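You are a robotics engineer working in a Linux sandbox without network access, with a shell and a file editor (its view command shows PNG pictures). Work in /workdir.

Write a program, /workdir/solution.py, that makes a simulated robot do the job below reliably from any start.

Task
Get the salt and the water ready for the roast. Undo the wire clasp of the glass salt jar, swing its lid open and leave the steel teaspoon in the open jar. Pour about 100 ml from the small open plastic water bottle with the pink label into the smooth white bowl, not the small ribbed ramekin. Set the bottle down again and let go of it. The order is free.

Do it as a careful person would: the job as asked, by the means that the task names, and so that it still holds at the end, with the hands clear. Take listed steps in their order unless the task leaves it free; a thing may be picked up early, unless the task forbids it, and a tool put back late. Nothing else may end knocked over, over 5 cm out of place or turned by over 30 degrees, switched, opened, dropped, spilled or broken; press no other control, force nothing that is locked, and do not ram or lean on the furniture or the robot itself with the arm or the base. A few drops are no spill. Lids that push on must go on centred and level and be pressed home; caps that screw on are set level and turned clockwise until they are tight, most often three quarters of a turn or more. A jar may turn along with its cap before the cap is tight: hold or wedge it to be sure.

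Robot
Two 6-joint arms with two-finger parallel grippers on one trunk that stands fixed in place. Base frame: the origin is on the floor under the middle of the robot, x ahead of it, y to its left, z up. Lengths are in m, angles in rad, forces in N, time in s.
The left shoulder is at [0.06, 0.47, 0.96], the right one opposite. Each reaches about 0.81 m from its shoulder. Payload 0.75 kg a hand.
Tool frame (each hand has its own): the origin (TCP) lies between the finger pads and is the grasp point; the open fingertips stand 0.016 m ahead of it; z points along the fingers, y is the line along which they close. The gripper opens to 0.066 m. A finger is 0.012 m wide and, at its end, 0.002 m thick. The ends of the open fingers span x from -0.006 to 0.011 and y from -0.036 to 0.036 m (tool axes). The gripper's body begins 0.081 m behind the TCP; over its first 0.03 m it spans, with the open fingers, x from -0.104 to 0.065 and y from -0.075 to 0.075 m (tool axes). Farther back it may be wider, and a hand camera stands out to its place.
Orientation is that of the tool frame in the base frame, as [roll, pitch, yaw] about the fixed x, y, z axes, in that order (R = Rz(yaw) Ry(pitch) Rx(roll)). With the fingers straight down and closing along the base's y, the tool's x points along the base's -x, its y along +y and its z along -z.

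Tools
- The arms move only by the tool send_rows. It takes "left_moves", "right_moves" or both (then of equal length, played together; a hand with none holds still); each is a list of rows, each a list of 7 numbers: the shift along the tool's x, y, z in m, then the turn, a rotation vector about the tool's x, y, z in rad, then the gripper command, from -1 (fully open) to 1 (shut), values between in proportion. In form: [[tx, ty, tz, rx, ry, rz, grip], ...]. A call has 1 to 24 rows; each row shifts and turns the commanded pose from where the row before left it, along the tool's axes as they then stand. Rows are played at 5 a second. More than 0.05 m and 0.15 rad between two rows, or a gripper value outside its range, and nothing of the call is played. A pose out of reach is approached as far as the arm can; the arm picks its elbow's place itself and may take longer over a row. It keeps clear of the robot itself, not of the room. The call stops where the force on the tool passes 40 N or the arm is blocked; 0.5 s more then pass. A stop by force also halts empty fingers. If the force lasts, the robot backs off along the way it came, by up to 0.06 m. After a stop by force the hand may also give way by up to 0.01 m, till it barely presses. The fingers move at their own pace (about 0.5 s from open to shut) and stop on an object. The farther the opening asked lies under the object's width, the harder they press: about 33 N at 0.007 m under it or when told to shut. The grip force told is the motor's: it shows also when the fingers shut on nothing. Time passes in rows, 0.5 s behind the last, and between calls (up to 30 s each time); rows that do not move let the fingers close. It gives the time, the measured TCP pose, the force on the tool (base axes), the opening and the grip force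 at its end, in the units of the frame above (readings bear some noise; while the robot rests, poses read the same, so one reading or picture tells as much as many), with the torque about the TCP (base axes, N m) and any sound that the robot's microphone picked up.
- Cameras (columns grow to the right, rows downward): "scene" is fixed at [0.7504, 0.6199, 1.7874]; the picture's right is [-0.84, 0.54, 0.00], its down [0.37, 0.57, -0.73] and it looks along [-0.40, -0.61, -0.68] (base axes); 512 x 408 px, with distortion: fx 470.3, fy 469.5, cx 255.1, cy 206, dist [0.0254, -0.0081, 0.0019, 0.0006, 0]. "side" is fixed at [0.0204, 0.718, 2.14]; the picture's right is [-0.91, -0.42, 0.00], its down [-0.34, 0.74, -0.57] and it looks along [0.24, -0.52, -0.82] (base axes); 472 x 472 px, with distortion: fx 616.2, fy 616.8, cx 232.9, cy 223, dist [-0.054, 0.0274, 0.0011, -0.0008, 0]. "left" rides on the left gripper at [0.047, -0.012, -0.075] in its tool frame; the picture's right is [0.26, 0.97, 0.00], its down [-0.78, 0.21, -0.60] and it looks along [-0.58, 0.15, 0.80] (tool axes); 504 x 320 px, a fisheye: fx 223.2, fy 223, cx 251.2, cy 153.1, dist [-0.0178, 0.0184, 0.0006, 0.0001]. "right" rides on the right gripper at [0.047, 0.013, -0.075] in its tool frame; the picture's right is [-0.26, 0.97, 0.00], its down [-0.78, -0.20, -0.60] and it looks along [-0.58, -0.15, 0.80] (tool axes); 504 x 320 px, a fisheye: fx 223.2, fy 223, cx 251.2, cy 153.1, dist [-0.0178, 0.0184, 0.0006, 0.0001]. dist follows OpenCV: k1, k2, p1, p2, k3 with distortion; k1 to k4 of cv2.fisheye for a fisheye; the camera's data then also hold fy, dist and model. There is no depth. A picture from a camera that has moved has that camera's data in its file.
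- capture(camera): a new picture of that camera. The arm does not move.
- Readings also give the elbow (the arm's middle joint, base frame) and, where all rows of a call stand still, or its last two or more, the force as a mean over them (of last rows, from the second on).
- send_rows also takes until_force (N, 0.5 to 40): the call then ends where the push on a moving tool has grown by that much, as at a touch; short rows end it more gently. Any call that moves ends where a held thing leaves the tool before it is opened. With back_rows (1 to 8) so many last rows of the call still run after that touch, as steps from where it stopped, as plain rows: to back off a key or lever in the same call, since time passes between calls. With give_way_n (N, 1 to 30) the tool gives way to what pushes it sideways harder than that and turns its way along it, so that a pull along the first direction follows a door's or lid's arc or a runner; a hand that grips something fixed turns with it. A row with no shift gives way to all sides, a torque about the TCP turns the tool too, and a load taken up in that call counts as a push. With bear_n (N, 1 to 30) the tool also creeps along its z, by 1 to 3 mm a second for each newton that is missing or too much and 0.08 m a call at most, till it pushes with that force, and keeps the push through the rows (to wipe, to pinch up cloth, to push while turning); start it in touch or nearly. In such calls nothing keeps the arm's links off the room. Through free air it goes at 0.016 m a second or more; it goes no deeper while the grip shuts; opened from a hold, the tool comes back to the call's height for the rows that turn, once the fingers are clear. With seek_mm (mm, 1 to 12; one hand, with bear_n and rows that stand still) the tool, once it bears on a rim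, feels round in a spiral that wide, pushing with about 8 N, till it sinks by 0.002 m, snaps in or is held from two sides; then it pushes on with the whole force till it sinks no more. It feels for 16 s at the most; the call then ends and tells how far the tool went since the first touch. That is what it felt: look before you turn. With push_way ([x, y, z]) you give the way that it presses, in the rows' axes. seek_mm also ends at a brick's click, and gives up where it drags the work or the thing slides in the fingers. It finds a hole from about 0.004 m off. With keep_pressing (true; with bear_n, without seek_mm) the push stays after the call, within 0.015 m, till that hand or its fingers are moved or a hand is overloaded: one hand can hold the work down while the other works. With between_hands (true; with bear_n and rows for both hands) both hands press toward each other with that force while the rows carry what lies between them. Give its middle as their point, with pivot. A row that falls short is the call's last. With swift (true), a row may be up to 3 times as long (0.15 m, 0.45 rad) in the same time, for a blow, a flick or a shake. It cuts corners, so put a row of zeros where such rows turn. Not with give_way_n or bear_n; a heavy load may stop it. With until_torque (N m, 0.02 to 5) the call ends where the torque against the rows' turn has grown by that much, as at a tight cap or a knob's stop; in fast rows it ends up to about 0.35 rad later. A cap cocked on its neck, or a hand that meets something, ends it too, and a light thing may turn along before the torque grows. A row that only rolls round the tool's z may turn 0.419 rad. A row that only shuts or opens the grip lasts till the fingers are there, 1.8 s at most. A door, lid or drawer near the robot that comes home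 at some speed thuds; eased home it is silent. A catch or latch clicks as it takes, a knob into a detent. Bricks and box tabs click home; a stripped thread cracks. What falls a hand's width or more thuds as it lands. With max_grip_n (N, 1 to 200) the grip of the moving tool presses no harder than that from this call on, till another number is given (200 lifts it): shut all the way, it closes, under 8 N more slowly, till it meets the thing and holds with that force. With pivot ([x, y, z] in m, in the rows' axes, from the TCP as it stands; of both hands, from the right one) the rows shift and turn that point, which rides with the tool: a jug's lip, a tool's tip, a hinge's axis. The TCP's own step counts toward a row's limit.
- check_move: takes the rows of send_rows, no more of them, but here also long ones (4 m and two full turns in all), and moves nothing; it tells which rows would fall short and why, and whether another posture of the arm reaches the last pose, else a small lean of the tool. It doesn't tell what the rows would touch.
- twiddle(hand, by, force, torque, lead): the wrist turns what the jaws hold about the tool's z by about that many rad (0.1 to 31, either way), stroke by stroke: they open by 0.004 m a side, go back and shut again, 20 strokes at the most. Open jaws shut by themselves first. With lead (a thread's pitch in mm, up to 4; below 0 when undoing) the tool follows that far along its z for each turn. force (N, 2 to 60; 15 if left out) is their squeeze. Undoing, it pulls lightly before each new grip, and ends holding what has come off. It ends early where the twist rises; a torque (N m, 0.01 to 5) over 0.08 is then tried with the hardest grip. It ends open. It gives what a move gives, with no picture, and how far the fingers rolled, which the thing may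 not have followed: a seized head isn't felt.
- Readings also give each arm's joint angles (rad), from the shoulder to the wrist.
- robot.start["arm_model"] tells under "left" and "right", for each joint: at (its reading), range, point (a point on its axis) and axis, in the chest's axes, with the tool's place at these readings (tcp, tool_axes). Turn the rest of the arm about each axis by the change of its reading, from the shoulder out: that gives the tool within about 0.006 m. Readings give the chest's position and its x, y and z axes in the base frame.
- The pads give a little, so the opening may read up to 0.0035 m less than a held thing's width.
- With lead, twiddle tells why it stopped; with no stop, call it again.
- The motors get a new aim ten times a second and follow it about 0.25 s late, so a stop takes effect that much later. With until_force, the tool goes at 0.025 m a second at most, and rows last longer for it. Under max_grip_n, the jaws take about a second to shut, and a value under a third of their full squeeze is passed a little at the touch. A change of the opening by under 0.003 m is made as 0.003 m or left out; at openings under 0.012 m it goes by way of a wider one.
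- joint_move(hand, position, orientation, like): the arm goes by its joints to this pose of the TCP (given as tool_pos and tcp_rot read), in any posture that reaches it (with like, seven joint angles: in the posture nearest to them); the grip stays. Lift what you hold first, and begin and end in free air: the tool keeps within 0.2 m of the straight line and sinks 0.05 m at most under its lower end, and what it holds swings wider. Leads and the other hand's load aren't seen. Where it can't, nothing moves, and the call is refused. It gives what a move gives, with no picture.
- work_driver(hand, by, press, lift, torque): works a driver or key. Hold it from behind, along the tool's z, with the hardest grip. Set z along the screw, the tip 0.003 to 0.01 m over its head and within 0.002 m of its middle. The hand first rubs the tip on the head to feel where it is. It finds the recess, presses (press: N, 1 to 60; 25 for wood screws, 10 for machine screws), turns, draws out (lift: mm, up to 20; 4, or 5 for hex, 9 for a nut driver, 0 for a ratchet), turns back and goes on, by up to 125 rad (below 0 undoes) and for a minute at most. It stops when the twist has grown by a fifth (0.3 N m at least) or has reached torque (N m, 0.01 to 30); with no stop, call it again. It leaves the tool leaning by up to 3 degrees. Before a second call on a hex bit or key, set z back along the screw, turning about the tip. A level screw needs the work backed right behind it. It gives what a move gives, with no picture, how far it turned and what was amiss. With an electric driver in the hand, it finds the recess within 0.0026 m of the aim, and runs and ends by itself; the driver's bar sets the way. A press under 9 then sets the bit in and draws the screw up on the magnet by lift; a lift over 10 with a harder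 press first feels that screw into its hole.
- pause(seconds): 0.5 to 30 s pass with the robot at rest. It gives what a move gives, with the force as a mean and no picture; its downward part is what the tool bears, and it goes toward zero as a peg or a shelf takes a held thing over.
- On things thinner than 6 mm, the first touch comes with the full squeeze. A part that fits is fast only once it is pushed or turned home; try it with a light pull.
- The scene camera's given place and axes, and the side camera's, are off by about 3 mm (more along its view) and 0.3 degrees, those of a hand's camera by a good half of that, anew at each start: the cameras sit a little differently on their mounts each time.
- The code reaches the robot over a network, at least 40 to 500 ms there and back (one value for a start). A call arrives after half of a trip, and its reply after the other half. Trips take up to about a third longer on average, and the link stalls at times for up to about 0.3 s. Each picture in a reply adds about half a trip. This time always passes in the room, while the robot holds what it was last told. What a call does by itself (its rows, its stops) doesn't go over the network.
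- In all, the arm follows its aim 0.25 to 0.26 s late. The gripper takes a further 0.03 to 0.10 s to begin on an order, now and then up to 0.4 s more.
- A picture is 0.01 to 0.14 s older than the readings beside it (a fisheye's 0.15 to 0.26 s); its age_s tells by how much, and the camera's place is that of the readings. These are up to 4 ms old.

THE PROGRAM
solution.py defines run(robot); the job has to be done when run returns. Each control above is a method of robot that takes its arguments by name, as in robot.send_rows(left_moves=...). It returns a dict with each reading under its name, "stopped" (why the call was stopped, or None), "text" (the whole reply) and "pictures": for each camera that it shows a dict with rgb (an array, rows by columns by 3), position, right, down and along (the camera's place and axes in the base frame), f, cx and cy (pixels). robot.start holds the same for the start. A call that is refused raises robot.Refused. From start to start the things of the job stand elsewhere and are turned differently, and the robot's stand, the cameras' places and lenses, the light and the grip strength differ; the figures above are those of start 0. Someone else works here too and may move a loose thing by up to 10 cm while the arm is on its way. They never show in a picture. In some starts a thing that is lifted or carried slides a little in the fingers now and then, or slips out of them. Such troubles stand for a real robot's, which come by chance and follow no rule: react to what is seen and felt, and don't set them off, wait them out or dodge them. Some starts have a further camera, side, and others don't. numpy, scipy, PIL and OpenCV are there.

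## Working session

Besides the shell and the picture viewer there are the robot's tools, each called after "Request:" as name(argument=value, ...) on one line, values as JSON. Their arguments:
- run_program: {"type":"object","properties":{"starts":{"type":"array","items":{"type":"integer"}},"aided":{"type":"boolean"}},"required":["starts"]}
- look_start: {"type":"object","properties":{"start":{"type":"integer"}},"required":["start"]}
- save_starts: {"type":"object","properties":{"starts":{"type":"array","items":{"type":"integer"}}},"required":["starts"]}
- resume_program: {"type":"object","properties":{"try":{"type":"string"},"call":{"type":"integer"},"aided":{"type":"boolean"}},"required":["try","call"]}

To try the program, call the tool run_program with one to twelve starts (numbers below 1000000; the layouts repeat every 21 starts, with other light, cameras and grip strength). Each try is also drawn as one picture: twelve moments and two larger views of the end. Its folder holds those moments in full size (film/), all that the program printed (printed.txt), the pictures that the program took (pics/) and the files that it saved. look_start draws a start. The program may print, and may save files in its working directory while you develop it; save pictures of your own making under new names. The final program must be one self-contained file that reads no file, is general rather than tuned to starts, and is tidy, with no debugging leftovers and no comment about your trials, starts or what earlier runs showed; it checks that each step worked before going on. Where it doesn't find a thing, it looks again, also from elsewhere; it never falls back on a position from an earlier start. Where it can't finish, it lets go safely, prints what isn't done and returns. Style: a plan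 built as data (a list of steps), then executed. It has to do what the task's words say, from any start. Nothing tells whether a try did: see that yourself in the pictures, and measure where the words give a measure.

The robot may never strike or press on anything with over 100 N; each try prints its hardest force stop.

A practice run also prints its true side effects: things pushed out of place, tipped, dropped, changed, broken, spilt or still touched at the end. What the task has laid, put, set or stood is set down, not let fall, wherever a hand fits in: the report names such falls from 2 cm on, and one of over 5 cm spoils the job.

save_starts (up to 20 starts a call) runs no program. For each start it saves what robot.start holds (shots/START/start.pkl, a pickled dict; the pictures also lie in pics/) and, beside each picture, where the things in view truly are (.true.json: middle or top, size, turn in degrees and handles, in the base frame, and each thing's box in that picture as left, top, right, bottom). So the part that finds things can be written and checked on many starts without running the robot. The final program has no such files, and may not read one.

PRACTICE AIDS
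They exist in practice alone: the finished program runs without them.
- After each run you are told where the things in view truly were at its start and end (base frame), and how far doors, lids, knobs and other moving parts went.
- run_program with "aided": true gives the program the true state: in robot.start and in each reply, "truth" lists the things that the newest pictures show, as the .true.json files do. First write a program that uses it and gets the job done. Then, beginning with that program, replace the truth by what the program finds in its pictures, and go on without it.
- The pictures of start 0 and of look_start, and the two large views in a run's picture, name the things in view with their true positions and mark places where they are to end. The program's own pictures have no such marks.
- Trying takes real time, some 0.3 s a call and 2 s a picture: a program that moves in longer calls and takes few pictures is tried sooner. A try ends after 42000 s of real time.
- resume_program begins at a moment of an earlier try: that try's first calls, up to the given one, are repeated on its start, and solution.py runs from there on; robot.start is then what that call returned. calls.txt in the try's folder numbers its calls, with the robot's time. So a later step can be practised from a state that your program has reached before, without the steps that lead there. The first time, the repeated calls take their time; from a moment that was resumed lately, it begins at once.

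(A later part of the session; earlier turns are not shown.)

```bash
cd /workdir; cat src/k_spoon.py
```

```text
# ---------------------------------------------------------------- the spoon

SPOON_GAPS, ROLLED_GAP = (0.0009, 0.013), 0.0035
RELAY_COST, LEANING = 1.0, 0.27


def spoon_spots(job):
    """Poses in which the spoon can be laid on the bare counter, each with a cost for lying near other things."""
    others = np.vstack([v for k, v in job.room.things.items() if k != "counter"])
    spots = []
    for spot, yaw in itertools.product(GRID[::15, ::15][job.bare[::15, ::15] > 0.02], degrees(*range(0, 360, 45))):
        pose = np.r_[spot, TABLE, yaw]
        line = along_spoon(pose)
        if cell_values(job.bare, line).min() > 0.02:
            room = apart(np.column_stack([line + 0.04 * UP, [0.02] * len(line)]), others)
            spots += [(12 * max(0.06 - room, 0), pose)] * bool(room > 0.012)
    return spots


def plan_spoon(job):
    """The arm that stands the spoon in the jar and, where that helps, an arm that first lays it at a better spot."""
    room, spoon = job.room, job.places["spoon"]
    standing = {side: then_standing(room, side, job.jar) for side in job.arms}
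    direct = cheapest([(0.2 * (side != job.arm.side), (side, None, None)) for side in job.arms],
                      lambda how: plan_pinch(room, how[0], spoon, standing[how[0]])[:2])
    if direct.cost < RELAY_COST + 0.5:
        return direct
    taking = {side: [(cost + judge_pinch(room, side, spoon, how)[0], how) for cost, how in PINCHES] for side in job.arms}
    taking = {side: sorted(option for option in options if option[0] < np.inf)[:12] for side, options in taking.items()}
    plain = [(cost, how) for cost, how in PINCHES if how[1] == 0 and how[3] == PINCH_USUAL]
    bringing = {side: [(cost + standing[side](how), how) for cost, how in plain] for side in job.arms}

    def least(options):
        return min(options, default=[np.inf])[0]

    def judge(how):
        second, first, spot = how
        cost, path, _ = plan_pinch(room, second, spot, lambda _: 0, bringing[second])
        if path:
            cost += plan_pinch(room, first, spot, lambda _: 0, taking[first]).cost
        return cost - least(taking[first]) - least(bringing[second]), path

    def remoteness(spot, side):
        return 1.5 * max(np.linalg.norm(spot[:3] - SHOULDER[side]) - 0.5, 0)

    relays = [(RELAY_COST + least(taking[first]) + least(bringing[second]) + 0.2 * (first != second) + cost
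               + remoteness(spot, first) + remoteness(spot, second), (second, first, spot))
              for cost, spot in spoon_spots(job) for first, second in itertools.product(job.arms, job.arms)]
    relay = cheapest(sorted((r for r in relays if r[0] < direct.cost), key=lambda r: r[0])[:700], judge)
    return min(direct, relay, key=lambda plan: plan.cost)


def check_spoon(job):
    if not SPOON_GAPS[0] < job.arm.read("finger_gap") < SPOON_GAPS[1]:
        raise Trouble("the spoon is not in the fingers")


def check_seat(job):
    """A spoon that has rolled onto its faces may swing in the fingers, so it is taken anew, twice at the most."""
    check_spoon(job)
    if job.arm.read("finger_gap") < ROLLED_GAP and job.retakes < 2:
        job.retakes += 1
        raise Trouble("the spoon has turned in the fingers")


def take_spoon(job, sequel):
    job.locate("spoon")
    arm, spoon = job.arm, job.places["spoon"]
    plan = need(plan_pinch(job.room, arm.side, spoon, sequel), "take the spoon")
    note("pinch", plan.cost, np.degrees(plan.how[:3]), plan.how[3])
    job.go(plan.path[0])
    arm.settle(*pinch_poses(spoon, *plan.how)[0])
    spoon, score = fit_spoon([arm.look()], spoon, 0.006)
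    note("spoon at hand", spoon, score, spoon - job.places["spoon"])
    if score < 0.25:
        raise Trouble("the spoon is no longer where it was seen")
    job.put("spoon", spoon)
    _, (p, axes), raised = pinch_poses(spoon, *plan.how)
    arm.set_grip(opening(SPOON_GAP))
    arm.move(p + 0.013 * UP, axes, step=0.01, within=0.0008)
    arm.touch_down()
    note("down", arm.pose()[0] - p, arm.read("contact_force"))
    arm.grip = opening(NARROW_GAP)
    lift = SPOON_GAP / 2 * abs(axes[2, 1])  # canted fingers leave the counter as they close
    arm.follow([(arm.target()[0] - 1.5 * lift * UP, axes)], step=0.002, rest=3, max_grip_n=200)
    note("narrow", arm.pose()[0] - p, arm.read("contact_force"), arm.read("finger_gap") * 1000)
    arm.set_grip(SHUT, 6)
    note("gap", arm.read("finger_gap") * 1000)
    check_spoon(job)
    job.load, job.held, job.pinch = "spoon", spoon_in_hand(plan.how[0], *plan.how[2:]), plan.how
    arm.move(*raised, step=0.01, within=0.005)
    check_spoon(job)


def lay_spoon(job, spot):
    arm = job.arm
    _, path = judge_pinch(job.room, arm.side, spot, job.pinch)
    if path is None:
        raise Trouble("there is no free way to lay the spoon down")
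    over, (p, axes), _ = pinch_poses(spot, *job.pinch)
    job.go(path[-1])
    job.put("spoon", spot)
    check_spoon(job)
    arm.move(p + 0.008 * UP, axes, step=0.01)
    arm.follow([(p, axes)], step=0.003, rest=2)
    arm.set_grip(opening(SPOON_GAP), 4)
    job.load = None
    arm.move(*over, step=0.01, within=0.005)


def lower_spoon(job):
    """Stand the held spoon in the jar, once the jar is seen to be where it was."""
    arm = job.arm
    views = job.views_of(job.jar.point(MOUTH), 0.22, [(75, 0)])
    check_seat(job)
    note("jar before spoon", views and fit_open_jar(views, job.places["jar"], 0.008), job.places["jar"])
    if views and fit_open_jar(views, job.places["jar"], 0.008)[1] < 0.2:
        raise Trouble("the jar is no longer where it was seen")
    plan = need(plan_stand(job.room, arm.side, job.jar, job.held), "stand the spoon in the jar")
    note("stand", plan.cost, plan.how)
    (over, deep, down), away = stand_poses(job.held, job.jar, *plan.how)
    job.go(plan.path[0])
    arm.settle(*over)
    check_seat(job)
    arm.move(*deep, step=0.01, within=0.003)
    arm.follow([down], step=0.005, rest=2)
    note("in", arm.pose()[0] - down[0], arm.read("contact_force"))
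    arm.set_grip(opening(LET_GO_GAP), 5)
    job.load = None
    arm.move(*away, step=0.01, within=0.005)


def spoon_in_jar(job):
    """Take the views of the open jar once more. Returns whether the spoon's handle is new in them."""
    arm, place, views = job.arm, job.places["jar"], []
    job.open_hand()
    for before in job.jar_views:
        job.go(before.joints + arm.offset)
        arm.settle(*before.tool, tries=1)
        views.append(arm.look())
    note("leaning", leaning_spoon(job.jar_views, views, place), fit_open_jar(views, place, 0.008), place)
    return fit_open_jar(views, place, 0.008)[1] > 0.2 and leaning_spoon(job.jar_views, views, place) > LEANING


def spoon_beside_jar(job):
    kind, views = KINDS["spoon"], job.survey()
    job.park()
    job.search("spoon", views + job.fixed_views(), job.places["jar"], 0.2)
    views = job.views_of(job.places["spoon"][:3], kind.distance, kind.directions)
    return bool(views) and fit_spoon(views, job.places["spoon"])[1] > 0.25


def stand_spoon(job):
    if job.load == "spoon":
        lay_spoon(job, job.places["spoon"])
    if job.dropped:
        over_jar = np.linalg.norm(job.places["spoon"][:2] - job.places["jar"][:2]) < 0.09
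        if over_jar and job.jar_views[0].name == job.arm.side and spoon_in_jar(job):
            return
        job.locate("spoon")
        job.dropped = False
    side, helper, spot = need(plan_spoon(job), "take the spoon to the jar").how
    note("spoon plan", side, helper, spot)
    if helper:
        job.use(helper)
        take_spoon(job, then_laying(job.room, helper, spot))
        lay_spoon(job, spot)
    job.use(side)
    if job.studied != side:
        study_jar(job)
    take_spoon(job, then_standing(job.room, side, job.jar))
    lower_spoon(job)
    job.room.things["spoon"] = posts(job.places["jar"], 0.06, job.places["jar"][2] + 0.025)
    if not spoon_in_jar(job):
        if spoon_beside_jar(job):
            del job.room.things["spoon"]
            raise Trouble("the spoon lies beside the jar")
        print("The spoon was let go in the jar and is not on the counter, but it does not show clearly.")
```

```bash
cd /workdir; cat src/h_job.py
```

```text
# ---------------------------------------------------------------- keeping track of things

# Places of the right hand's TCP over the counter, with the bearing and the tilt of its fingers.
SURVEY = [((0.30, -0.36, 1.18), 55, 10), ((0.38, -0.30, 1.18), 75, 25), ((0.40, -0.16, 1.18), 70, 25),
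          ((0.33, -0.20, 1.23), 45, 20), ((0.32, -0.08, 1.18), 30, 15), ((0.20, -0.08, 1.20), 10, 30),
          ((0.20, -0.22, 1.17), 35, 15), ((0.22, -0.34, 1.22), 25, 35)]

# For each thing: its height, how it is found and fitted, the least fit, and from where it is best seen.
Kind = collections.namedtuple("Kind", "z votes fit enough aim distance directions")
KINDS = {
    "bottle": Kind(TABLE, bottle_votes, fit_bottle, 0.27, 0.1, 0.22, [(42, -40), (42, 40)]),
    "bowl": Kind(BOWL_TOP, bowl_votes, fit_bowl, 0.22, -0.01, 0.27, [(55, -30), (55, 30)]),
    "jar": Kind(LID_RING_Z, jar_votes, fit_jar, 0.22, -0.005, 0.18, [(65, -100), (88, 0), (65, 100), (65, 0)]),
    "spoon": Kind(TABLE, None, fit_spoon, 0.225, 0.005, 0.2, [(55, -60), (80, 0), (55, 60)]),
}
# Look after look, how far from its last place a thing is sought, and how far aside the hand goes to see it.
LOOKS = [(0.0, 0.0), (0.13, 0.4), (0.25, -0.4), (None, 0.0)]


class Missing(Trouble):
    """A thing has been sought everywhere, and more than once."""


def other(side):
    return "left" if side == "right" else "right"


def need(plan, what):
    if plan.path is None:
        raise Trouble(f"there is no free way to {what}")
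    return plan


class Job:
    """The arms, and what is known of the things on the counter."""

    def __init__(self, robot):
        self.robot, self.room = robot, Room()
        self.arms = {side: Arm(robot, side) for side in SHOULDER}
        self.arm = self.arms["left"]
        self.bare = None  # how far the counter is bare round each cell, but for the bottle and the spoon
        self.places, self.tried = {}, {name: [] for name in KINDS}  # where things are, and where they were sought in vain
        self.jar_yaw, self.clasp, self.lid = None, 0.0, 0.0
        self.jar_views, self.studied = [], None  # the last close views of the jar, and their arm while they still hold
        self.wedge_aims = itertools.cycle(WEDGE_AIMS)
        self.load = None  # the name of what the working hand holds
        self.held = None  # and how it sits there
        self.pinch, self.retakes = None, 0  # how the spoon was last taken, and how often it had to be taken anew
        self.dropped = False  # whether it has left the fingers and is yet to be found
        self.sighted = {}  # where and how clearly the scene camera last saw things
        self.home, self.squeeze = None, 0.0  # where the bottle stood, and how firmly it has to be held
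        self.full, self.left = None, VOLUMES[[0, -1]]  # millilitres in the bottle at first, and the least and most now

    @property
    def jar(self):
        return Jar(self.places["jar"], self.jar_yaw)

    def put(self, name, place):
        self.places[name] = place
        if name == "bottle":
            self.room.things[name] = bottle_posts(place)
        elif name == "bowl":
            self.room.things[name] = posts(place, BOWL_RADIUS, place[2])
        elif name == "jar" and self.jar_yaw is None:
            self.room.things[name] = posts(place, 0.064, place[2] + 0.015)
        elif name == "jar":
            self.jar.furnish(self.room, self.clasp, self.lid)

    def hand(self):
        """What the working hand fills of the room."""
        if self.load == "bottle":
            return dict(gap=0.056, load=bottle_balls(self.held))
        if self.load == "spoon":
            return dict(gap=0.006, load=spoon_balls(self.held))
        return {}

    def go(self, q):
        upright = self.held.axis if self.load == "bottle" else None
        for stop in self.room.route(self.arm.side, self.arm.joints(), q, upright, **self.hand()):
            self.arm.swing(stop)

    def park(self):
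        if np.abs(self.arm.joints() - PARKED).max() > 0.15:
            self.go(PARKED)

    def use(self, side):
        """Make this arm the working one, with the other out of the way."""
        if side != self.arm.side:
            self.park()
            self.arm = self.arms[side]
        return self.arm

    def fixed_views(self):
        return [View(self.robot.capture(camera=name)["pictures"][name], name)
                for name in ("scene", "side") if name in self.robot.start["pictures"]]

    def survey(self):
        """Pictures of the counter from high up, from the working hand."""
        arm, views = self.arm, []
        mirror = 1 if arm.side == "right" else -1
        for p, azimuth, tilt in SURVEY:
            axes = tilted(np.radians(azimuth) * mirror, np.radians(tilt))
            self.go(posture_near(arm.side, np.multiply(p, [1, mirror, 1]), axes, arm.joints(), 0.03))
            views.append(arm.look())
        return views

    def search(self, name, views, near=None, within=None, close=(), tried=()):
        """Find a thing in the views, anywhere or within some way of near. Close views can settle a doubt."""
        kind = KINDS[name]
        if name == "spoon":
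            poses = find_spoon(views, near, within, tried)
            place = next((pose for pose in poses if close and fit_spoon(close, pose)[1] > kind.enough), poses[0])
        else:
            votes = open_jar_votes if name == "jar" and self.lid else kind.votes
            place = at_height(best_cell(pooled(views, votes), near, within)[0], kind.z)
        self.put(name, place)

    def keep_track(self):
        """Ask the scene camera what has been moved since it last looked. Returns the names."""
        view, moved = View(self.robot.capture(camera="scene")["pictures"]["scene"], "scene"), []
        for name in ("bottle", "bowl", "jar"):
            if name == self.load or name == "jar" and self.lid:
                continue
            votes, place = KINDS[name].votes(view)[0], self.places[name]
            last, clearly = self.sighted.get(name) or best_cell(votes, place, 0.025)
            (_, still), (now, best) = best_cell(votes, last, 0.012), best_cell(votes, last, 0.125)
            if best > max(1.5 * still, 0.65 * clearly, np.clip(0.85 * clearly, 0.2, 0.35)):
                note("MOVED", name, last, now, still, best, clearly)
                self.put(name, place + at_height(now - last, 0))
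                last = now
                moved.append(name)
                self.studied = None if name == "jar" else self.studied
            self.sighted[name] = last, max(clearly, still)
        return moved

    def views_of(self, target, distance, directions, turn=0.0):
        """Pictures of a point from these elevations and bearings, in degrees from the arm's own side."""
        arm, views = self.arm, []
        for elevation, azimuth in np.radians(directions):
            q = self.room.viewpoint(arm.side, arm.joints(), target, distance, elevation,
                                    bearing(SHOULDER[arm.side] - target) + azimuth + turn, **self.hand())
            if q is not None:
                self.go(q)
                views.append(arm.look())
        return views

    def locate(self, name):
        """Fit a thing in close views from the working hand, seeking it ever wider. Returns the views."""
        kind, known, tried, close = KINDS[name], self.places[name], self.tried[name], None
        self.open_hand()
        for within, turn in LOOKS:
            if close is not None:
                far = self.survey() if len(tried) > 1 or not close else []
                if far:
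                    self.park()
                self.search(name, close + far + self.fixed_views(), known, within, close, tried)
            if name in self.keep_track():
                known = self.places[name]
            tried.append(np.r_[self.places[name][:2], kind.z, self.places[name][3:]])
            close = self.views_of(tried[-1][:3] + kind.aim * UP, kind.distance, kind.directions, turn)
            place, score = kind.fit(close, tried[-1]) if close else (None, 0.0)
            note("locate", name, place, score)
            if score > kind.enough:
                self.put(name, place)
                tried.clear()
                return close
        self.put(name, known)
        raise (Trouble if len(tried) < 2 * len(LOOKS) else Missing)(f"the {name} is not to be seen")

    def back_off(self):
        """Draw the hand straight away from what it is at, by the freest way."""
        arm = self.arm
        p, axes = arm.pose()
        ways = []
        for up, back in ((0.06, 0.0), (0.04, 0.04), (0.01, 0.06), (0.03, 0.015)):
            try:
                path = arm.path_through([(p + up * UP - back * axes[:, 2], axes)], 0.012)
            except Trouble:
                continue
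            room = self.room.clearance(arm.side, path, **self.hand())
            ways.append((np.minimum(room, 0.03).mean(), len(ways), path))
        if ways:
            arm.play(max(ways)[2])

    def open_hand(self):
        """Open the fingers wide, where they have the room."""
        for _ in range(2):
            if self.room.clearance(self.arm.side, [self.arm.joints()])[0] < 0.012:
                note("back off to open")
                self.back_off()
        self.arm.set_grip(OPEN)


def look_round(job):
    """Calibrate both arms and find everything on the counter."""
    for side in job.arms:
        job.use(side)
    job.park()
    fixed, own = job.fixed_views(), {}
    for side, arm in job.arms.items():
        job.use(side)
        own[side] = job.survey()
        calibrate(arm, own[side])
    job.park()
    views = fixed + own["left"] + own["right"]
    for name in ("jar", "bowl"):
        job.search(name, views)
    landmarks = [(KINDS[name].votes, job.places[name]) for name in ("jar", "bowl")]
    for side, arm in job.arms.items():
        arm.offset[0] += waist_error(own[side], fixed, landmarks)
        for view in own[side]:
            arm.place(view)
    for name in KINDS:
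        job.search(name, views)
    job.room.things["tray"] = tray_posts(views)
    vacated = np.vstack([posts(job.places["bottle"], 0.045, 0), posts(along_spoon(job.places["spoon"]), 0.028, 0)])
    job.bare = bare_room(views, vacated[:, :3])
    job.keep_track()
```

```bash
cd /workdir; ls -l --time-style=full-iso runs/038_start4*/printed.txt | awk '{print $6,$7,$9}'; tail -60 runs/038_start405/calls.txt | cut -c1-160; ls runs/038_start405/pics | grep png | tail -45 | tr '\n' ' '
```

```text
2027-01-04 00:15:19.411874997 runs/038_start400/printed.txt
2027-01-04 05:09:54.757886669 runs/038_start401/printed.txt
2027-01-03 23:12:04.662459748 runs/038_start402/printed.txt
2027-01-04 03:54:33.327136829 runs/038_start403/printed.txt
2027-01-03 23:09:33.146221732 runs/038_start404/printed.txt
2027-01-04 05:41:48.018518642 runs/038_start405/printed.txt
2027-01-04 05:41:40.148055614 runs/038_start406/printed.txt
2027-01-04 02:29:25.121426311 runs/038_start407/printed.txt
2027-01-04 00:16:01.352972114 runs/038_start408/printed.txt
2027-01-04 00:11:14.583415645 runs/038_start409/printed.txt
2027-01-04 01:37:48.063859712 runs/038_start410/printed.txt
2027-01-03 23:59:46.506133031 runs/038_start411/printed.txt
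477 618.5 s capture
478 619.9 s joint_move
479 620.7 s send_rows
480 620.9 s capture
481 622.8 s joint_move
482 624.3 s joint_move
483 625.1 s send_rows
484 626.4 s joint_move
485 627.2 s send_rows
486 628.2 s send_rows
487 628.4 s capture
488 629.8 s send_rows
489 631.4 s send_rows
490 645.5 s send_rows
491 645.6 s capture
492 647.2 s joint_move
493 648.0 s send_rows
494 648.1 s capture
495 649.8 s joint_move
496 650.7 s send_rows
497 650.8 s capture
498 652.2 s joint_move
499 653.1 s send_rows
500 653.2 s capture
501 655.2 s joint_move
502 656.6 s joint_move
503 657.5 s send_rows
504 658.8 s joint_move
505 659.6 s send_rows
506 660.7 s send_rows
507 661.7 s send_rows
508 662.8 s send_rows
509 663.8 s send_rows
510 663.9 s capture
511 665.4 s send_rows
512 667.0 s send_rows
513 680.6 s send_rows
514 680.8 s capture
515 682.3 s joint_move
516 683.1 s send_rows
517 683.3 s capture
518 685.0 s joint_move
519 685.8 s send_rows
520 686.0 s capture
521 687.4 s joint_move
522 688.2 s send_rows
523 688.4 s capture
524 690.4 s joint_move
525 691.8 s joint_move
526 692.7 s send_rows
527 693.9 s joint_move
528 694.8 s send_rows
529 695.8 s send_rows
530 696.9 s send_rows
531 697.0 s capture
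532 698.4 s send_rows
533 700.0 s send_rows
534 701.5 s joint_move
535 703.1 s joint_move
536 703.9 s send_rows
339_right.png 346_right.png 350_right.png 357_scene.png 380_scene.png 388_right.png 395_right.png 403_right.png 408_right.png 413_right.png 419_scene.png 424_left.png 428_left.png 431_left.png 441_left.png 446_scene.png 449_left.png 452_left.png 455_left.png 462_left.png 467_scene.png 470_left.png 473_left.png 476_left.png 483_left.png 488_scene.png 491_left.png 494_left.png 497_left.png 504_left.png 509_scene.png 512_left.png 515_left.png 518_left.png 525_left.png 529_scene.png 532_left.png 535_left.png 538_left.png 548_left.png 553_scene.png 556_left.png 559_left.png 562_left.png 570_left.png 
```

View /workdir/runs/038_start405/film.png

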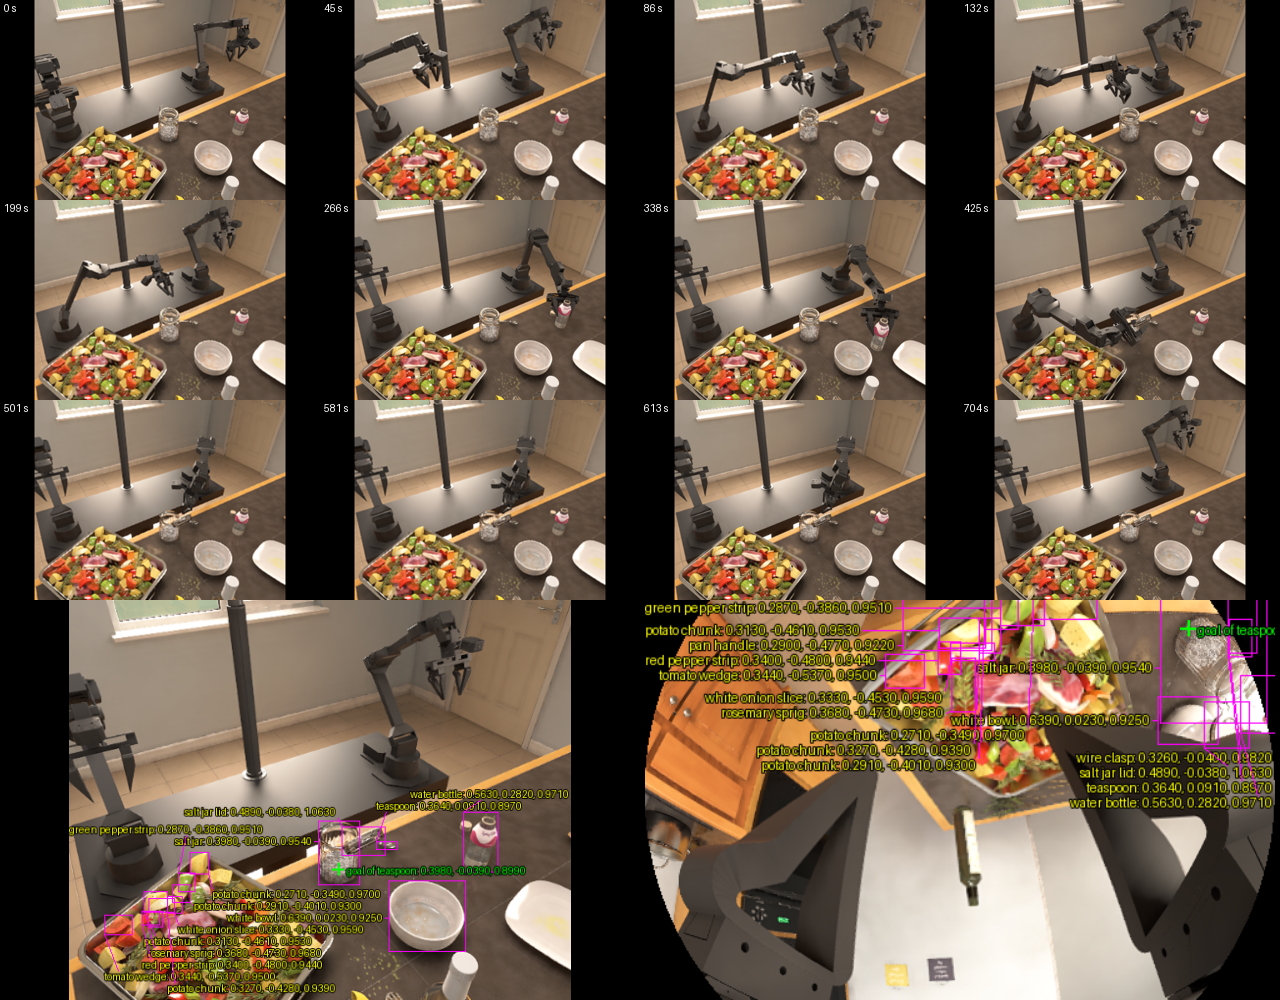

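View /workdir/runs/038_start401/film.png

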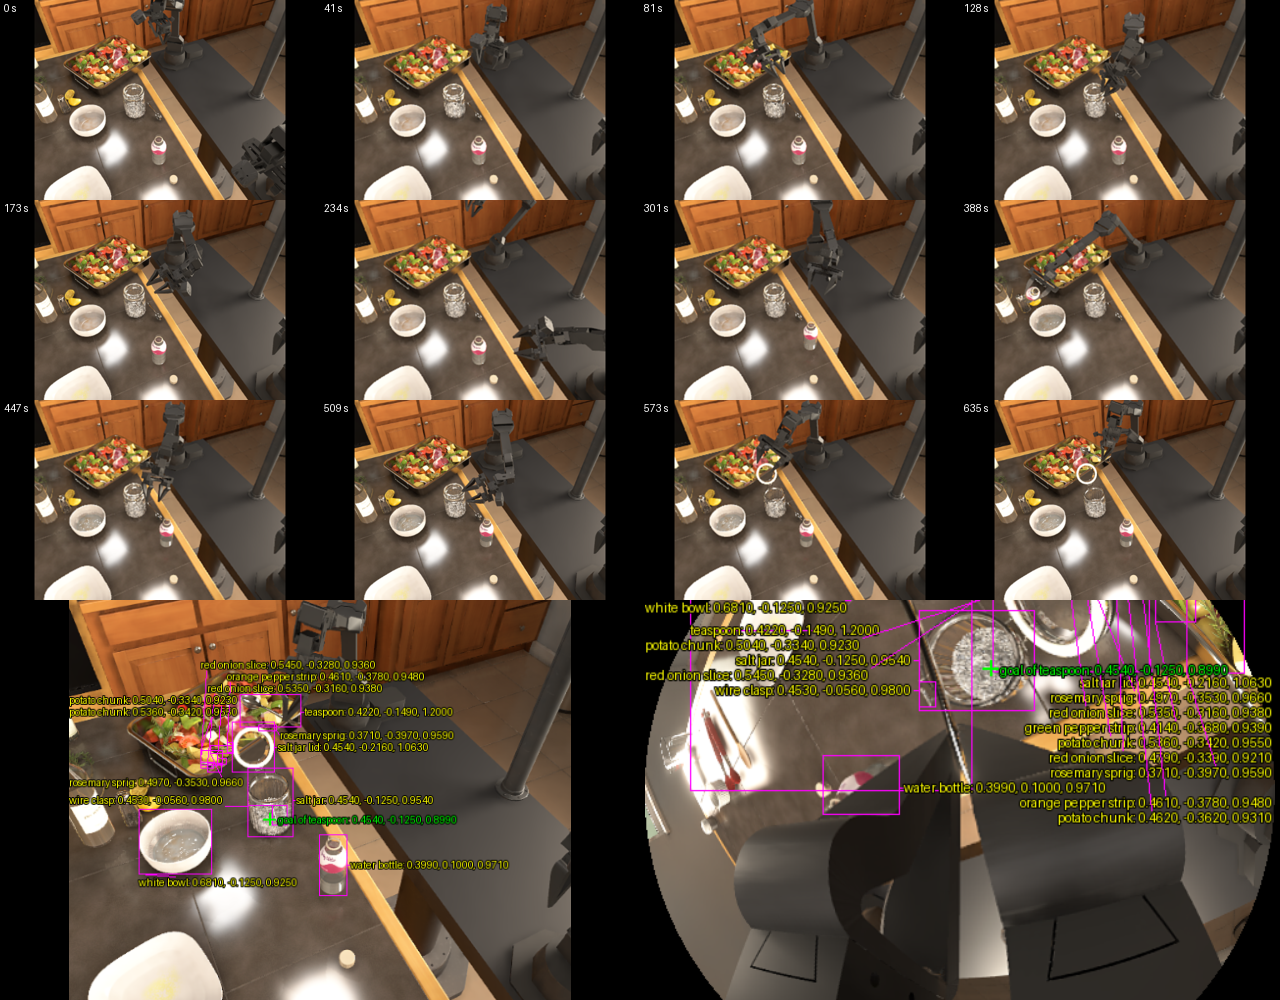

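```bash
cd /workdir; python3 - <<'E'
from PIL import Image
fs=['424','428','431','441','462','570']
ims=[Image.open(f'runs/038_start405/pics/{f}_left.png') for f in fs]
w,h=ims[0].size
m=Image.new('RGB',(3*w,2*h))
for i,im in enumerate(ims): m.paste(im,((i%3)*w,(i//3)*h))
m.save('m.png')
E
grep -n "def fit_spoon" -B45 -A32 src/f_fit.py | cut -c1-170; cat runs/038_start405/pics/441_left.json | head -c 700
```

```text
139-
140-
141-def fit_gap(view, jar, clasp):
142-    """The jar's place, moved across the line of sight till one close view shows the clasp and the lid there."""
143-    across = np.linalg.svd([jar.point(CLASP_BAR) - view.p])[2][1:]
144-    wires, front = jar.point(swung(CLASP_WIRES, clasp)), heading(jar.yaw + np.linspace(-0.8, 0.8, 24))
145-
146-    def score(g):
147-        shifts = (g @ across)[:, None]
148-        edges = [rise(view, view.shade, *(jar.place + shifts + (radius + s * inward) * front for s in (1, -1)), 0.15)
149-                 for radius, inward in zip(LID_RING, (0.001, -0.001))]
150-        return streak(view, wires[:, 0] + shifts, wires[:, 1] + shifts, 0.0022).mean(1) + np.mean(edges, (0, 2))
151-
152-    best, value = climb(score, [0, 0], [0.005, 0.005], 11, 3)
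153-    return jar.place + best @ across, value
154-
155-
156-# The bowl: its place is the middle of its rim.
157-
158-def fit_bowl(views, start, reach=0.024):
159-    def score(centres, apart):
160-        inner, outer = (centres[:, None] + circle((0, 0), BOWL_RADIUS + s * apart, 0) for s in (-1.5, 1.5))
161-        return np.mean([rise(v, v.shade, inner, outer, 0.2).mean(1) for v in views], 0)
162-    return fit(score, start, [reach, reach, reach / 4])
163-
164-
165-# The spoon: its pose is the spot on the counter under its middle, and the way that its bowl points.
166-# At these distances from its middle it has these half widths and heights.
167-SPOON = np.array([[-0.07, 0.004, 0.003], [-0.05, 0.0042, 0.004], [-0.02, 0.003, 0.01], [0.01, 0.0026, 0.012],
168-                  [0.025, 0.0032, 0.011], [0.031, 0.0105, 0.011], [0.04, 0.0145, 0.009], [0.05, 0.0145, 0.009],
169-                  [0.06, 0.012, 0.009], [0.068, 0.004, 0.008], [0.07, 0.0, 0.008]])
170-
171-
172-def spoon_score(views, poses, apart):
173-    along = np.r_[np.linspace(-0.068, 0.024, 14), np.linspace(0.029, 0.066, 10)]
174-    width, height = (np.interp(along, SPOON[:, 0], SPOON[:, i]) for i in (1, 2))
175-    edge = np.column_stack([along, width, height])
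176-    outward = unit(np.column_stack([-np.gradient(width, along), np.ones_like(along), np.zeros_like(along)]))
177-    edge = np.vstack([edge, edge * [1, -1, 1], *[SPOON[[0, -1]] * [1, 0, 1]] * 2])
178-    outward = np.vstack([outward, outward * [1, -1, 1], *[[[-1, 0, 0], [1, 0, 0]]] * 2])
179-    turns = np.swapaxes(rot(np.outer(poses[:, 3], UP)), 1, 2)
180-    inside, outside, beyond = (poses[:, None, :3] + (edge + k * apart * outward) @ turns for k in (-1, 1, 3))
181-    return np.mean([(change(v, inside, outside) - change(v, outside, beyond) / 2).mean(1) for v in views], 0)
182-
183-
184:def fit_spoon(views, start, reach=0.024):
185-    rough, _ = climb(lambda g: spoon_score(views, g, 0.0025), start, [reach, reach, 0, 0.15], (13, 13, 1, 7), 1)
186-    rough, _ = climb(lambda g: spoon_score(views, g, 0.0015), rough, [0.005, 0.005, 0.006, 0.05], 5, 2)
187-    return climb(lambda g: spoon_score(views, g, 0.0008), rough, [0.002, 0.002, 0.002, 0.02], 5, 3)
188-
189-
190-def leaning_spoon(earlier, later, place):
191-    """How clearly a spoon has come to lean in the jar at this place, between the earlier views and like later ones."""
192-    news = [novelty(*pair) for pair in zip(earlier, later)]
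193-
194-    def score(g):
195-        rim = place + MOUTH + 0.037 * heading(g[:, 0])
196-        way = place + np.insert(g[:, 1:], 2, -0.12, 1) - rim
197-        line = np.linspace(rim - 0.15 * way, rim + 0.8 * way, 16, axis=-2)
198-        return np.mean([np.sqrt(new(line).mean(1)) for new in news], 0) ** 2
199-
200-    return climb(score, [0, 0, 0], [np.pi, 0.03, 0.03], (73, 7, 7), 1)[1]
201-
202-
203-# The bottle: its place is the middle of its foot.
204-
205-LABEL_RADIUS, LABEL_FOOT, BODY_RADIUS, NECK_RING = 0.029, 0.085, 0.028, (0.0143, 0.1465)
206-
207-
208-def bottle_score(view, feet, axes, apart, from_below):
209-    """How well bottles with these feet and axes match the label, the sides and the ring on the neck."""
210-    feet, axes = feet[:, None], np.broadcast_to(axes, feet.shape)[:, None]
211-    toward = view.p - feet
212-    toward = toward - (toward * axes).sum(-1, keepdims=True) * axes
213-    limb = np.arccos(np.minimum(LABEL_RADIUS / np.linalg.norm(toward, axis=-1, keepdims=True), 0.9))
214-    toward = unit(toward)
215-    aside = np.cross(axes, toward)
216-
{"position": [0.3853, 0.1375, 1.0095], "right": [0.8925, -0.4425, -0.0877], "down": [-0.1688, -0.5079, 0.8447], "along": [-0.4183, -0.7391, -0.528], "f": 223.2, "cx": 251.2, "cy": 153.1, "fy": 223.0, "dist": [-0.0178, 0.0184, 0.0006, 0.0001], "model": "fisheye", "age_s": 0.168}
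```

View /workdir/m.png

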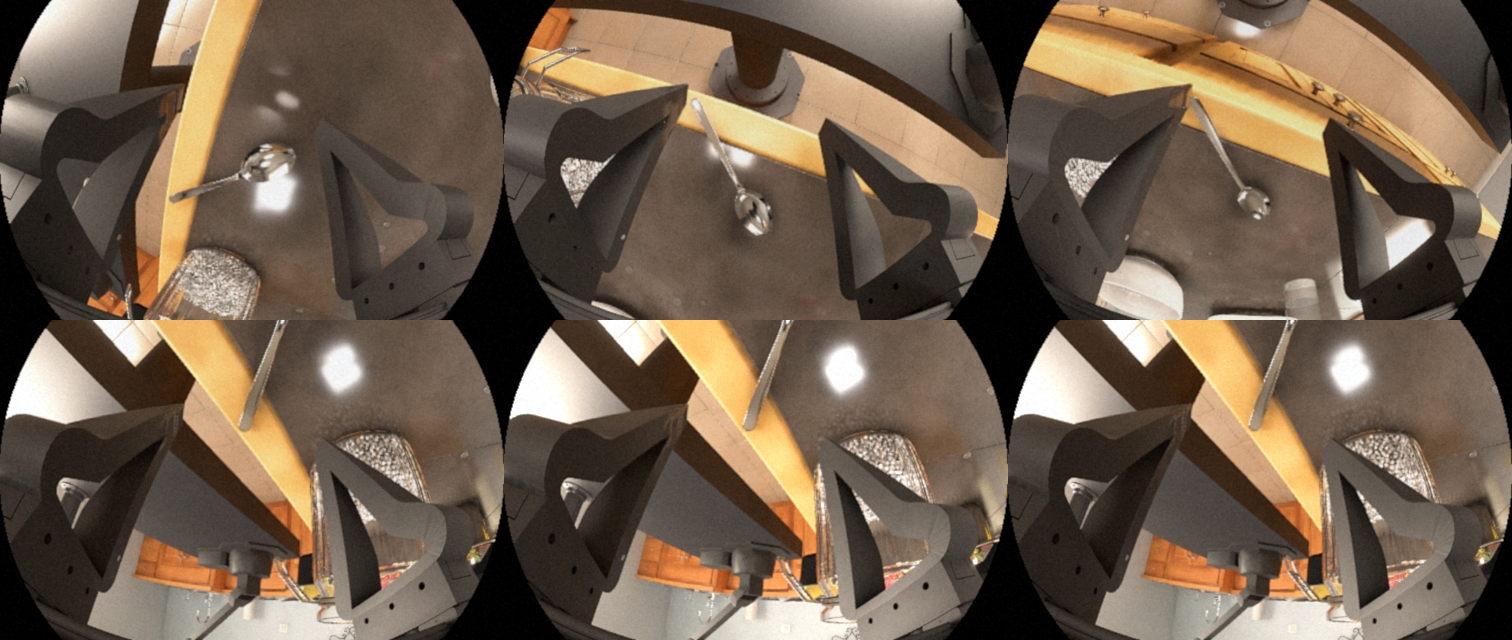

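```bash
cd /workdir; grep -n "^class View" -A72 src/*.py | cut -d- -f3- | cut -c1-150; grep -n "^def change" -A8 src/*.py | cut -d- -f3-; grep -n "PINCHES\b" src/g_plan.py | head -3; sed -n '/^SPOON_GAP\|^PINCH_/,$p' src/g_plan.py | sed -n 1,135p
```

```text
src/a_geom.py:139:class View:
    """One picture with its lens and the place that it was taken from."""

    def __init__(self, picture, name, joints=None):
        self.name, self.joints, self.rgb = name, joints, np.asarray(picture["rgb"])
        u, _, vt = np.linalg.svd(np.column_stack([picture[k] for k in ("right", "down", "along")]))
        self.told = np.array(picture["position"], float), u @ vt
        self.p, self.axes = self.told
        self.fisheye = picture.get("model") == "fisheye"
        self.focus = np.array([picture["f"], picture.get("fy", picture["f"])], float)
        self.centre = np.array([picture["cx"], picture["cy"]], float)
        self.dist = np.array(picture.get("dist", np.zeros(5)), float)
        self.free = np.ones(self.rgb.shape[:2], np.uint8)

    def shade(self):
        """Brightness on a log scale, on which contrasts do not depend on the exposure."""
        return np.log(self.rgb.mean(2, dtype=np.float32) + 15)

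    def colours(self):
        return [np.log(self.rgb[..., i].astype(np.float32) + 15) for i in range(3)]

    def pink(self):
        r, g, b = np.moveaxis(blur(self.rgb.astype(np.float32), 0.6), -1, 0)
        return np.clip(np.minimum(r - g, 2.5 * (b - g)) / (r + 25) / 0.3, 0, 1)

    def wires(self):
        """Thin bright lines, from 0 to 1."""
        line = cv2.morphologyEx(blur(self.shade, 0.6), cv2.MORPH_TOPHAT, disc(7))
        return line / (line + 0.25)

    def _stretch(self, angle):
        return np.polyval([*self.dist[3::-1], 1.0], angle * angle)

    def project(self, points):
        v = (np.asarray(points, float) - self.p) @ self.axes
        if self.fisheye:
            r = np.hypot(v[..., 0], v[..., 1]) + 1e-12
            angle = np.minimum(np.arctan2(r, v[..., 2]), 1.6)
            return v[..., :2] * (angle * self._stretch(angle) / r)[..., None] * self.focus + self.centre
        x, y = (np.clip(v[..., i] / np.maximum(v[..., 2], 1e-6), -1.2, 1.2) for i in (0, 1))
        k1, k2, p1, p2, k3 = self.dist
        r2 = x * x + y * y
        gain = 1 + r2 * (k1 + r2 * (k2 + r2 * k3))
        return np.stack([x * gain + 2 * p1 * x * y + p2 * (r2 + 2 * x * x),
                         y * gain + 2 * p2 * x * y + p1 * (r2 + 2 * y * y)], -1) * self.focus + self.centre

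    def sights(self, pixels):
        """Unit rays through the pixels, in the camera's own axes."""
        m = (np.asarray(pixels, float) - self.centre) / self.focus
        if self.fisheye:
            angle = r = np.linalg.norm(m, axis=-1, keepdims=True) + 1e-12
            for _ in range(8):
                angle = r / self._stretch(angle)
            return np.concatenate([m * np.sin(angle) / r, np.cos(angle)], -1)
        m = cv2.undistortPoints(m.reshape(-1, 1, 2), np.eye(3), self.dist).reshape(m.shape)
        return unit(np.concatenate([m, np.ones_like(m[..., :1])], -1))

    def rays(self, pixels):
        return self.sights(pixels) @ self.axes.T
src/f_fit.py:16:def change(view, one, other):
    """How much the colour differs between the points and their partners, from 0 to 1."""
    a, b = view.project(one), view.project(other)
    step = np.sqrt(sum((pick(c, a) - pick(c, b)) ** 2 for c in view.colours))
    return step / (step + 0.4) * (shown(view, a) & shown(view, b))


def novelty(before, after):
    """For two like views, a function that tells how surely something new shows at given points, from 0 to 1."""
291:PINCHES = [(0.8 * (pitch - 0.2) ** 2 + (cant / 0.22) ** 2 + cost, (pitch, cant, roll, along))
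300:def plan_pinch(room, side, spoon, sequel, pinches=PINCHES):
SPOON_GAP, NARROW_GAP, LET_GO_GAP = 0.023, 0.0125, 0.016
JAR_FLOOR = -0.137  # from the jar's place; the spoon sinks through the salt down to it


def along_spoon(spoon):
    """Spots on the counter under the spoon, from end to end."""
    return spoon[:3] + np.outer([-0.055, -0.02, 0.02, 0.055], heading(spoon[3]))


def pinch_poses(spoon, pitch, cant, roll, along):
    """The hand over the spoon's handle and round it, with the fingertips just off the counter."""
    axes = rot_z(spoon[3]) @ rot([cant, 0, 0]) @ tilted(0, pitch, roll)
    tip = spoon[:3] + rot_z(spoon[3]) @ [along, 0, 0.009] + axes[:, 2] * 0.005
    p = tip - axes @ FINGERTIP
    p = p + axes[:, 2] / axes[2, 2] * (spoon[2] + 0.001 - placed(finger_balls(0.008), p, axes)[:, 2].min())
    return [(p - 0.03 * axes[:, 2] + 0.015 * UP, axes), (p, axes), (p + 0.06 * UP, axes)]


def spoon_in_hand(pitch, roll, along):
    """The spoon's tip and its axes (x toward the tip) in tool axes. A canted pinch turns it square to the fingers."""
    p, axes = pinch_poses(np.zeros(4), pitch, 0, roll, along)[1]
    return (SPOON[-1] - p) @ axes, axes.T


def spoon_balls(grip):
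    tip, axes = grip
    return np.column_stack([tip - np.outer([0.012, 0.028, 0.055, 0.085, 0.11, 0.135], axes[:, 0]),
                            [0.012, 0.015, 0.006, 0.006, 0.006, 0.006]])


def stand_poses(grip, jar, azimuth, lean, spin, short):
    """The spoon over the jar's mouth, and this far short of its floor with the tip leaning toward the azimuth."""
    tip, axes = grip
    tool = rot_z(azimuth) @ rot_y(np.pi - lean) @ rot_z(spin) @ rot_y(-np.pi / 2) @ axes.T
    over = jar.point(MOUTH + 0.025 * UP) + heading(azimuth) * 0.02 * np.tan(lean)
    down = jar.point([0, 0, JAR_FLOOR + short]) + heading(azimuth) * 0.052 * np.tan(lean)
    poses = [(spot - tool @ tip, tool) for spot in (over, 0.2 * over + 0.8 * down, down)]
    return poses, (poses[-1][0] - 0.035 * tool[:, 2] + 0.015 * UP, tool)


STANDS = [(1.5 * abs(lean - 0.4) + 0.1 * abs(spin) + 50 * (short - 0.016), (azimuth, lean, spin, short))
          for azimuth in degrees(*range(0, 360, 24)) for lean in degrees(8, 16, 23)
          for spin in degrees(*range(-180, 180, 20)) for short in (0.016, 0.026, 0.036, 0.046)]


def plan_stand(room, side, jar, grip):
    def judge(how):
        way, off = stand_poses(grip, jar, *how)
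        if not postures(side, *way[0]) or apart(placed(finger_balls(LET_GO_GAP), *way[-1]), room.things["jar"]) < 0.004:
            return np.inf, None
        cost, path = room.judge(side, [way[0], way[-1], off], gap=LET_GO_GAP, touch={"jar": 0.004})
        if path and room.clearance(side, path[:2], 0.006, spoon_balls(grip), {"jar": ANY}).min() < 0.006:
            return np.inf, None
        return cost, path

    return cheapest(STANDS, judge)


PINCH_USUAL = -0.031  # from the spoon's middle
PINCHES = [(0.8 * (pitch - 0.2) ** 2 + (cant / 0.22) ** 2 + cost, (pitch, cant, roll, along))
           for pitch in degrees(*range(-50, 51, 10)) for cant in degrees(0, -10, 10, -20, 20, -30, 30, -40, 40)
           for roll in (0, np.pi) for along, cost in ((PINCH_USUAL, 0), (-0.012, 0.3), (0.012, 0.6))]


def judge_pinch(room, side, spoon, how):
    return room.judge(side, pinch_poses(spoon, *how), gap=SPOON_GAP, touch={"counter": ANY, "jar": 0.005})


def plan_pinch(room, side, spoon, sequel, pinches=PINCHES):
    """How to take the spoon. sequel(how) is the cost of what the arm is to do with it then."""
    def judge(how):
        cost, path = judge_pinch(room, side, spoon, how)
        return (cost + sequel(how), path) if path else (cost, path)

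    return cheapest(pinches, judge)


def then_standing(room, side, jar):
    @functools.cache
    def cost(pitch, roll, along):
        return plan_stand(room, side, jar, spoon_in_hand(pitch, roll, along)).cost if along < 0 else np.inf

    return lambda how: cost(how[0], *how[2:])


def then_laying(room, side, place):
    return lambda how: judge_pinch(room, side, place, how)[0]
```

```bash
cd /workdir; cat src/j_jar.py | grep -v "^ *note("
```

```text
# ---------------------------------------------------------------- the jar

CLASP_UNDONE, CLASP_CLEAR, LID_POISED, LID_STAYS = degrees(15, 95, 82, 100)
# A hand that leans in over the lid tends to land on it, so it aims farther out and deeper, by these in turn.
WEDGE_AIMS = np.array([[0.0025, 0, -0.002], [0.002, 0, -0.004], [0.0035, 0, -0.002], [0.001, 0, -0.003]])


def study_clasp(job, views):
    place = job.places["jar"]
    yaw = find_clasp(views, place, 0.0) if job.jar_yaw is None else job.jar_yaw
    for _ in range(3):
        loop = Jar(place, yaw).point(CLASP_PIVOT + [0.015, 0, 0.015])
        front = np.degrees(wrap(yaw - bearing(SHOULDER[job.arm.side] - loop)))
        close = job.views_of(loop, 0.17, [(50, front - 60), (50, front + 60)])
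        if len(close) < 2:
            close += job.views_of(loop, 0.17, [(65, -45), (65, 45)])
        views = views + close
        guesses = [yaw, *(find_clasp(views, place, angle) for angle in (0.0, 0.9, 2.3))]
        fits = [fit_clasp(views, place, guess) for guess in guesses]
        (found, angle), score = max(fits, key=lambda f: f[1] + 0.03 * np.cos(f[0][0] - yaw))
        if score > 0.16 and abs(wrap(found - yaw)) < 0.6:
            job.jar_yaw, job.clasp, job.lid = found, angle, 0.0
            return
        yaw = found
    raise Trouble("the clasp is not to be seen")


def study_lid(job, views):
    place = job.places["jar"]
    if job.jar_yaw is not None:
        seal = job.jar.point(LID_HINGE + rot_y(-LID_OPEN) @ (SEAL_MIDDLE - LID_HINGE))
        front = np.degrees(wrap(job.jar_yaw - bearing(SHOULDER[job.arm.side] - seal)))
        views = views + job.views_of(seal, 0.2, [(65, front)])
    (yaw, angle), score = fit_lid(views, place)
    if score < 0.12:
        raise Trouble("the lid is not to be seen")
    job.jar_yaw, job.lid = yaw, angle


def study_jar(job):
    """Fit the jar, and its clasp or its open lid, in close views from the working hand."""
    views = job.jar_views = job.locate("jar")
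    (study_lid if is_open(views, job.places["jar"]) else study_clasp)(job, views)
    job.put("jar", job.places["jar"])
    job.room.things.pop("poised lid", None)
    job.studied = job.arm.side


def best_arm(job, planner):
    """The side whose arm does a move best, and its plan."""
    plans = {side: planner(job.room, side, job.jar) for side in job.arms}
    side = min(plans, key=lambda s: plans[s].cost + 0.3 * (s != job.arm.side))
    return side, plans[side]


def go_to_jar(job, planner, what):
    """Bring the arm that does a move best to its beginning. Returns how the move is to be done."""
    side, plan = best_arm(job, planner)
    need(plan, what)
    job.use(side)
    if side != job.studied:
        study_jar(job)
        plan = need(planner(job.room, side, job.jar), what)
    job.go(plan.path[0])
    job.studied = None
    if "jar" in job.keep_track():
        raise Trouble("the jar has been moved")
    return plan.how


def spread_clasp(job):
    """Wedge the shut fingertips between lid and clasp and open them, so that the jar takes no push."""
    how = go_to_jar(job, plan_spread, "reach the clasp")
    arm = job.arm
    arm.settle(*spread_poses(job.jar, *how)[0][0])
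    place, score = fit_gap(arm.look(), job.jar, job.clasp)
    if score < 0.3:
        raise Trouble("the jar is no longer where it was seen")
    job.put("jar", place)
    arm.set_grip(SHUT, 5, max_grip_n=200)
    aim = next(job.wedge_aims) * (how[0] > 0.3)
    for shift, enough in ((0.0, 0.003), (-0.002, 0.003), (0.002, 0.004), (0.0, 0.007)):
        (_, entry, pressed), spread, off = spread_poses(Jar(job.jar.point(aim + [shift, 0, 0]), job.jar_yaw), *how)
        arm.move(*entry, step=0.006, within=0.0008)
        arm.follow([pressed], step=0.004, rest=2)
        if (arm.pose()[0] - pressed[0] + aim)[2] - WEDGE_PRESS < enough:
            break
    else:
        raise Trouble("the fingertips do not get in behind the clasp")
    for gap, pose in zip(SPREAD_GAPS, spread):
        arm.grip = opening(gap)
        arm.follow([pose], rest=3)
    arm.grip = opening(SPREAD_GAPS[-2])
    arm.follow(off[:1], rest=2)
    arm.move(*off[1], step=0.008, within=0.005)


def sweep_clasp(job, planner):
    """Push the loose clasp down, out of the lid's way."""
    how = go_to_jar(job, planner, "push the clasp down")
    arm, (above, *arc, off, away) = job.arm, sweep_poses(job.jar, *how)
    arm.settle(*above)
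    _, score = fit_shut_jar([arm.look()], job.places["jar"], 0.008)
    if score < 0.13:
        raise Trouble("the jar is no longer where it was seen")
    arm.set_grip(SHUT, 5)
    arm.move(*arc[0], step=0.008)
    if arm.trace(arc[1:], 0.005):
        arm.follow([off], step=0.01)
        arm.move(*away, step=0.01, within=0.005)
    else:
        job.back_off()
    study_jar(job)


def undo_clasp(job):
    if job.studied is None:
        job.use(min(job.arms, key=lambda side: np.linalg.norm(job.places["jar"] - SHOULDER[side])))
        study_jar(job)
    if job.clasp < CLASP_UNDONE and not job.lid:
        spread_clasp(job)
        study_jar(job)
    if job.clasp < CLASP_UNDONE and not job.lid:
        raise Trouble("the clasp is still shut")


def clear_clasp(job):
    """Get the clasp out of the lid's way, where a hand can reach it."""
    undo_clasp(job)
    planner = functools.partial(plan_sweep, begin=max(job.clasp - 0.45, 0.12))
    if job.clasp < CLASP_CLEAR and not job.lid and best_arm(job, planner)[1].path:
        sweep_clasp(job, planner)


def hook_lid(job):
    """Lift the lid by its wire nose with the lower finger, till it falls open against the upper one.

    A lid that stands half open is pushed on with the fingers shut.
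    """
    how = go_to_jar(job, functools.partial(plan_hook, gap=0.0 if job.lid else HOOK_GAP), "reach the lid")
    arm, (enter, lift, leave) = job.arm, hook_poses(job.jar, *how)
    arm.settle(*enter[0])
    arm.set_grip(opening(how[0]))
    arm.move(*enter[1], step=0.01, within=0.0008)
    if not arm.trace(enter[2:], 0.005):
        raise Trouble("the finger does not get under the lid")
    job.lid = LID_OPEN
    job.put("jar", job.places["jar"])
    job.room.things["poised lid"] = job.jar.lid_posts(LID_POISED)
    if not arm.trace(lift, 0.008, slack=0.03):
        raise Trouble("the lid holds the hand back")
    arm.follow(leave, step=0.01)


def open_lid(job):
    clear_clasp(job)
    undo_clasp(job)
    if job.lid < LID_STAYS:
        hook_lid(job)
        study_jar(job)
    if job.lid < LID_STAYS:
        raise Trouble("the lid has not stayed open")
```

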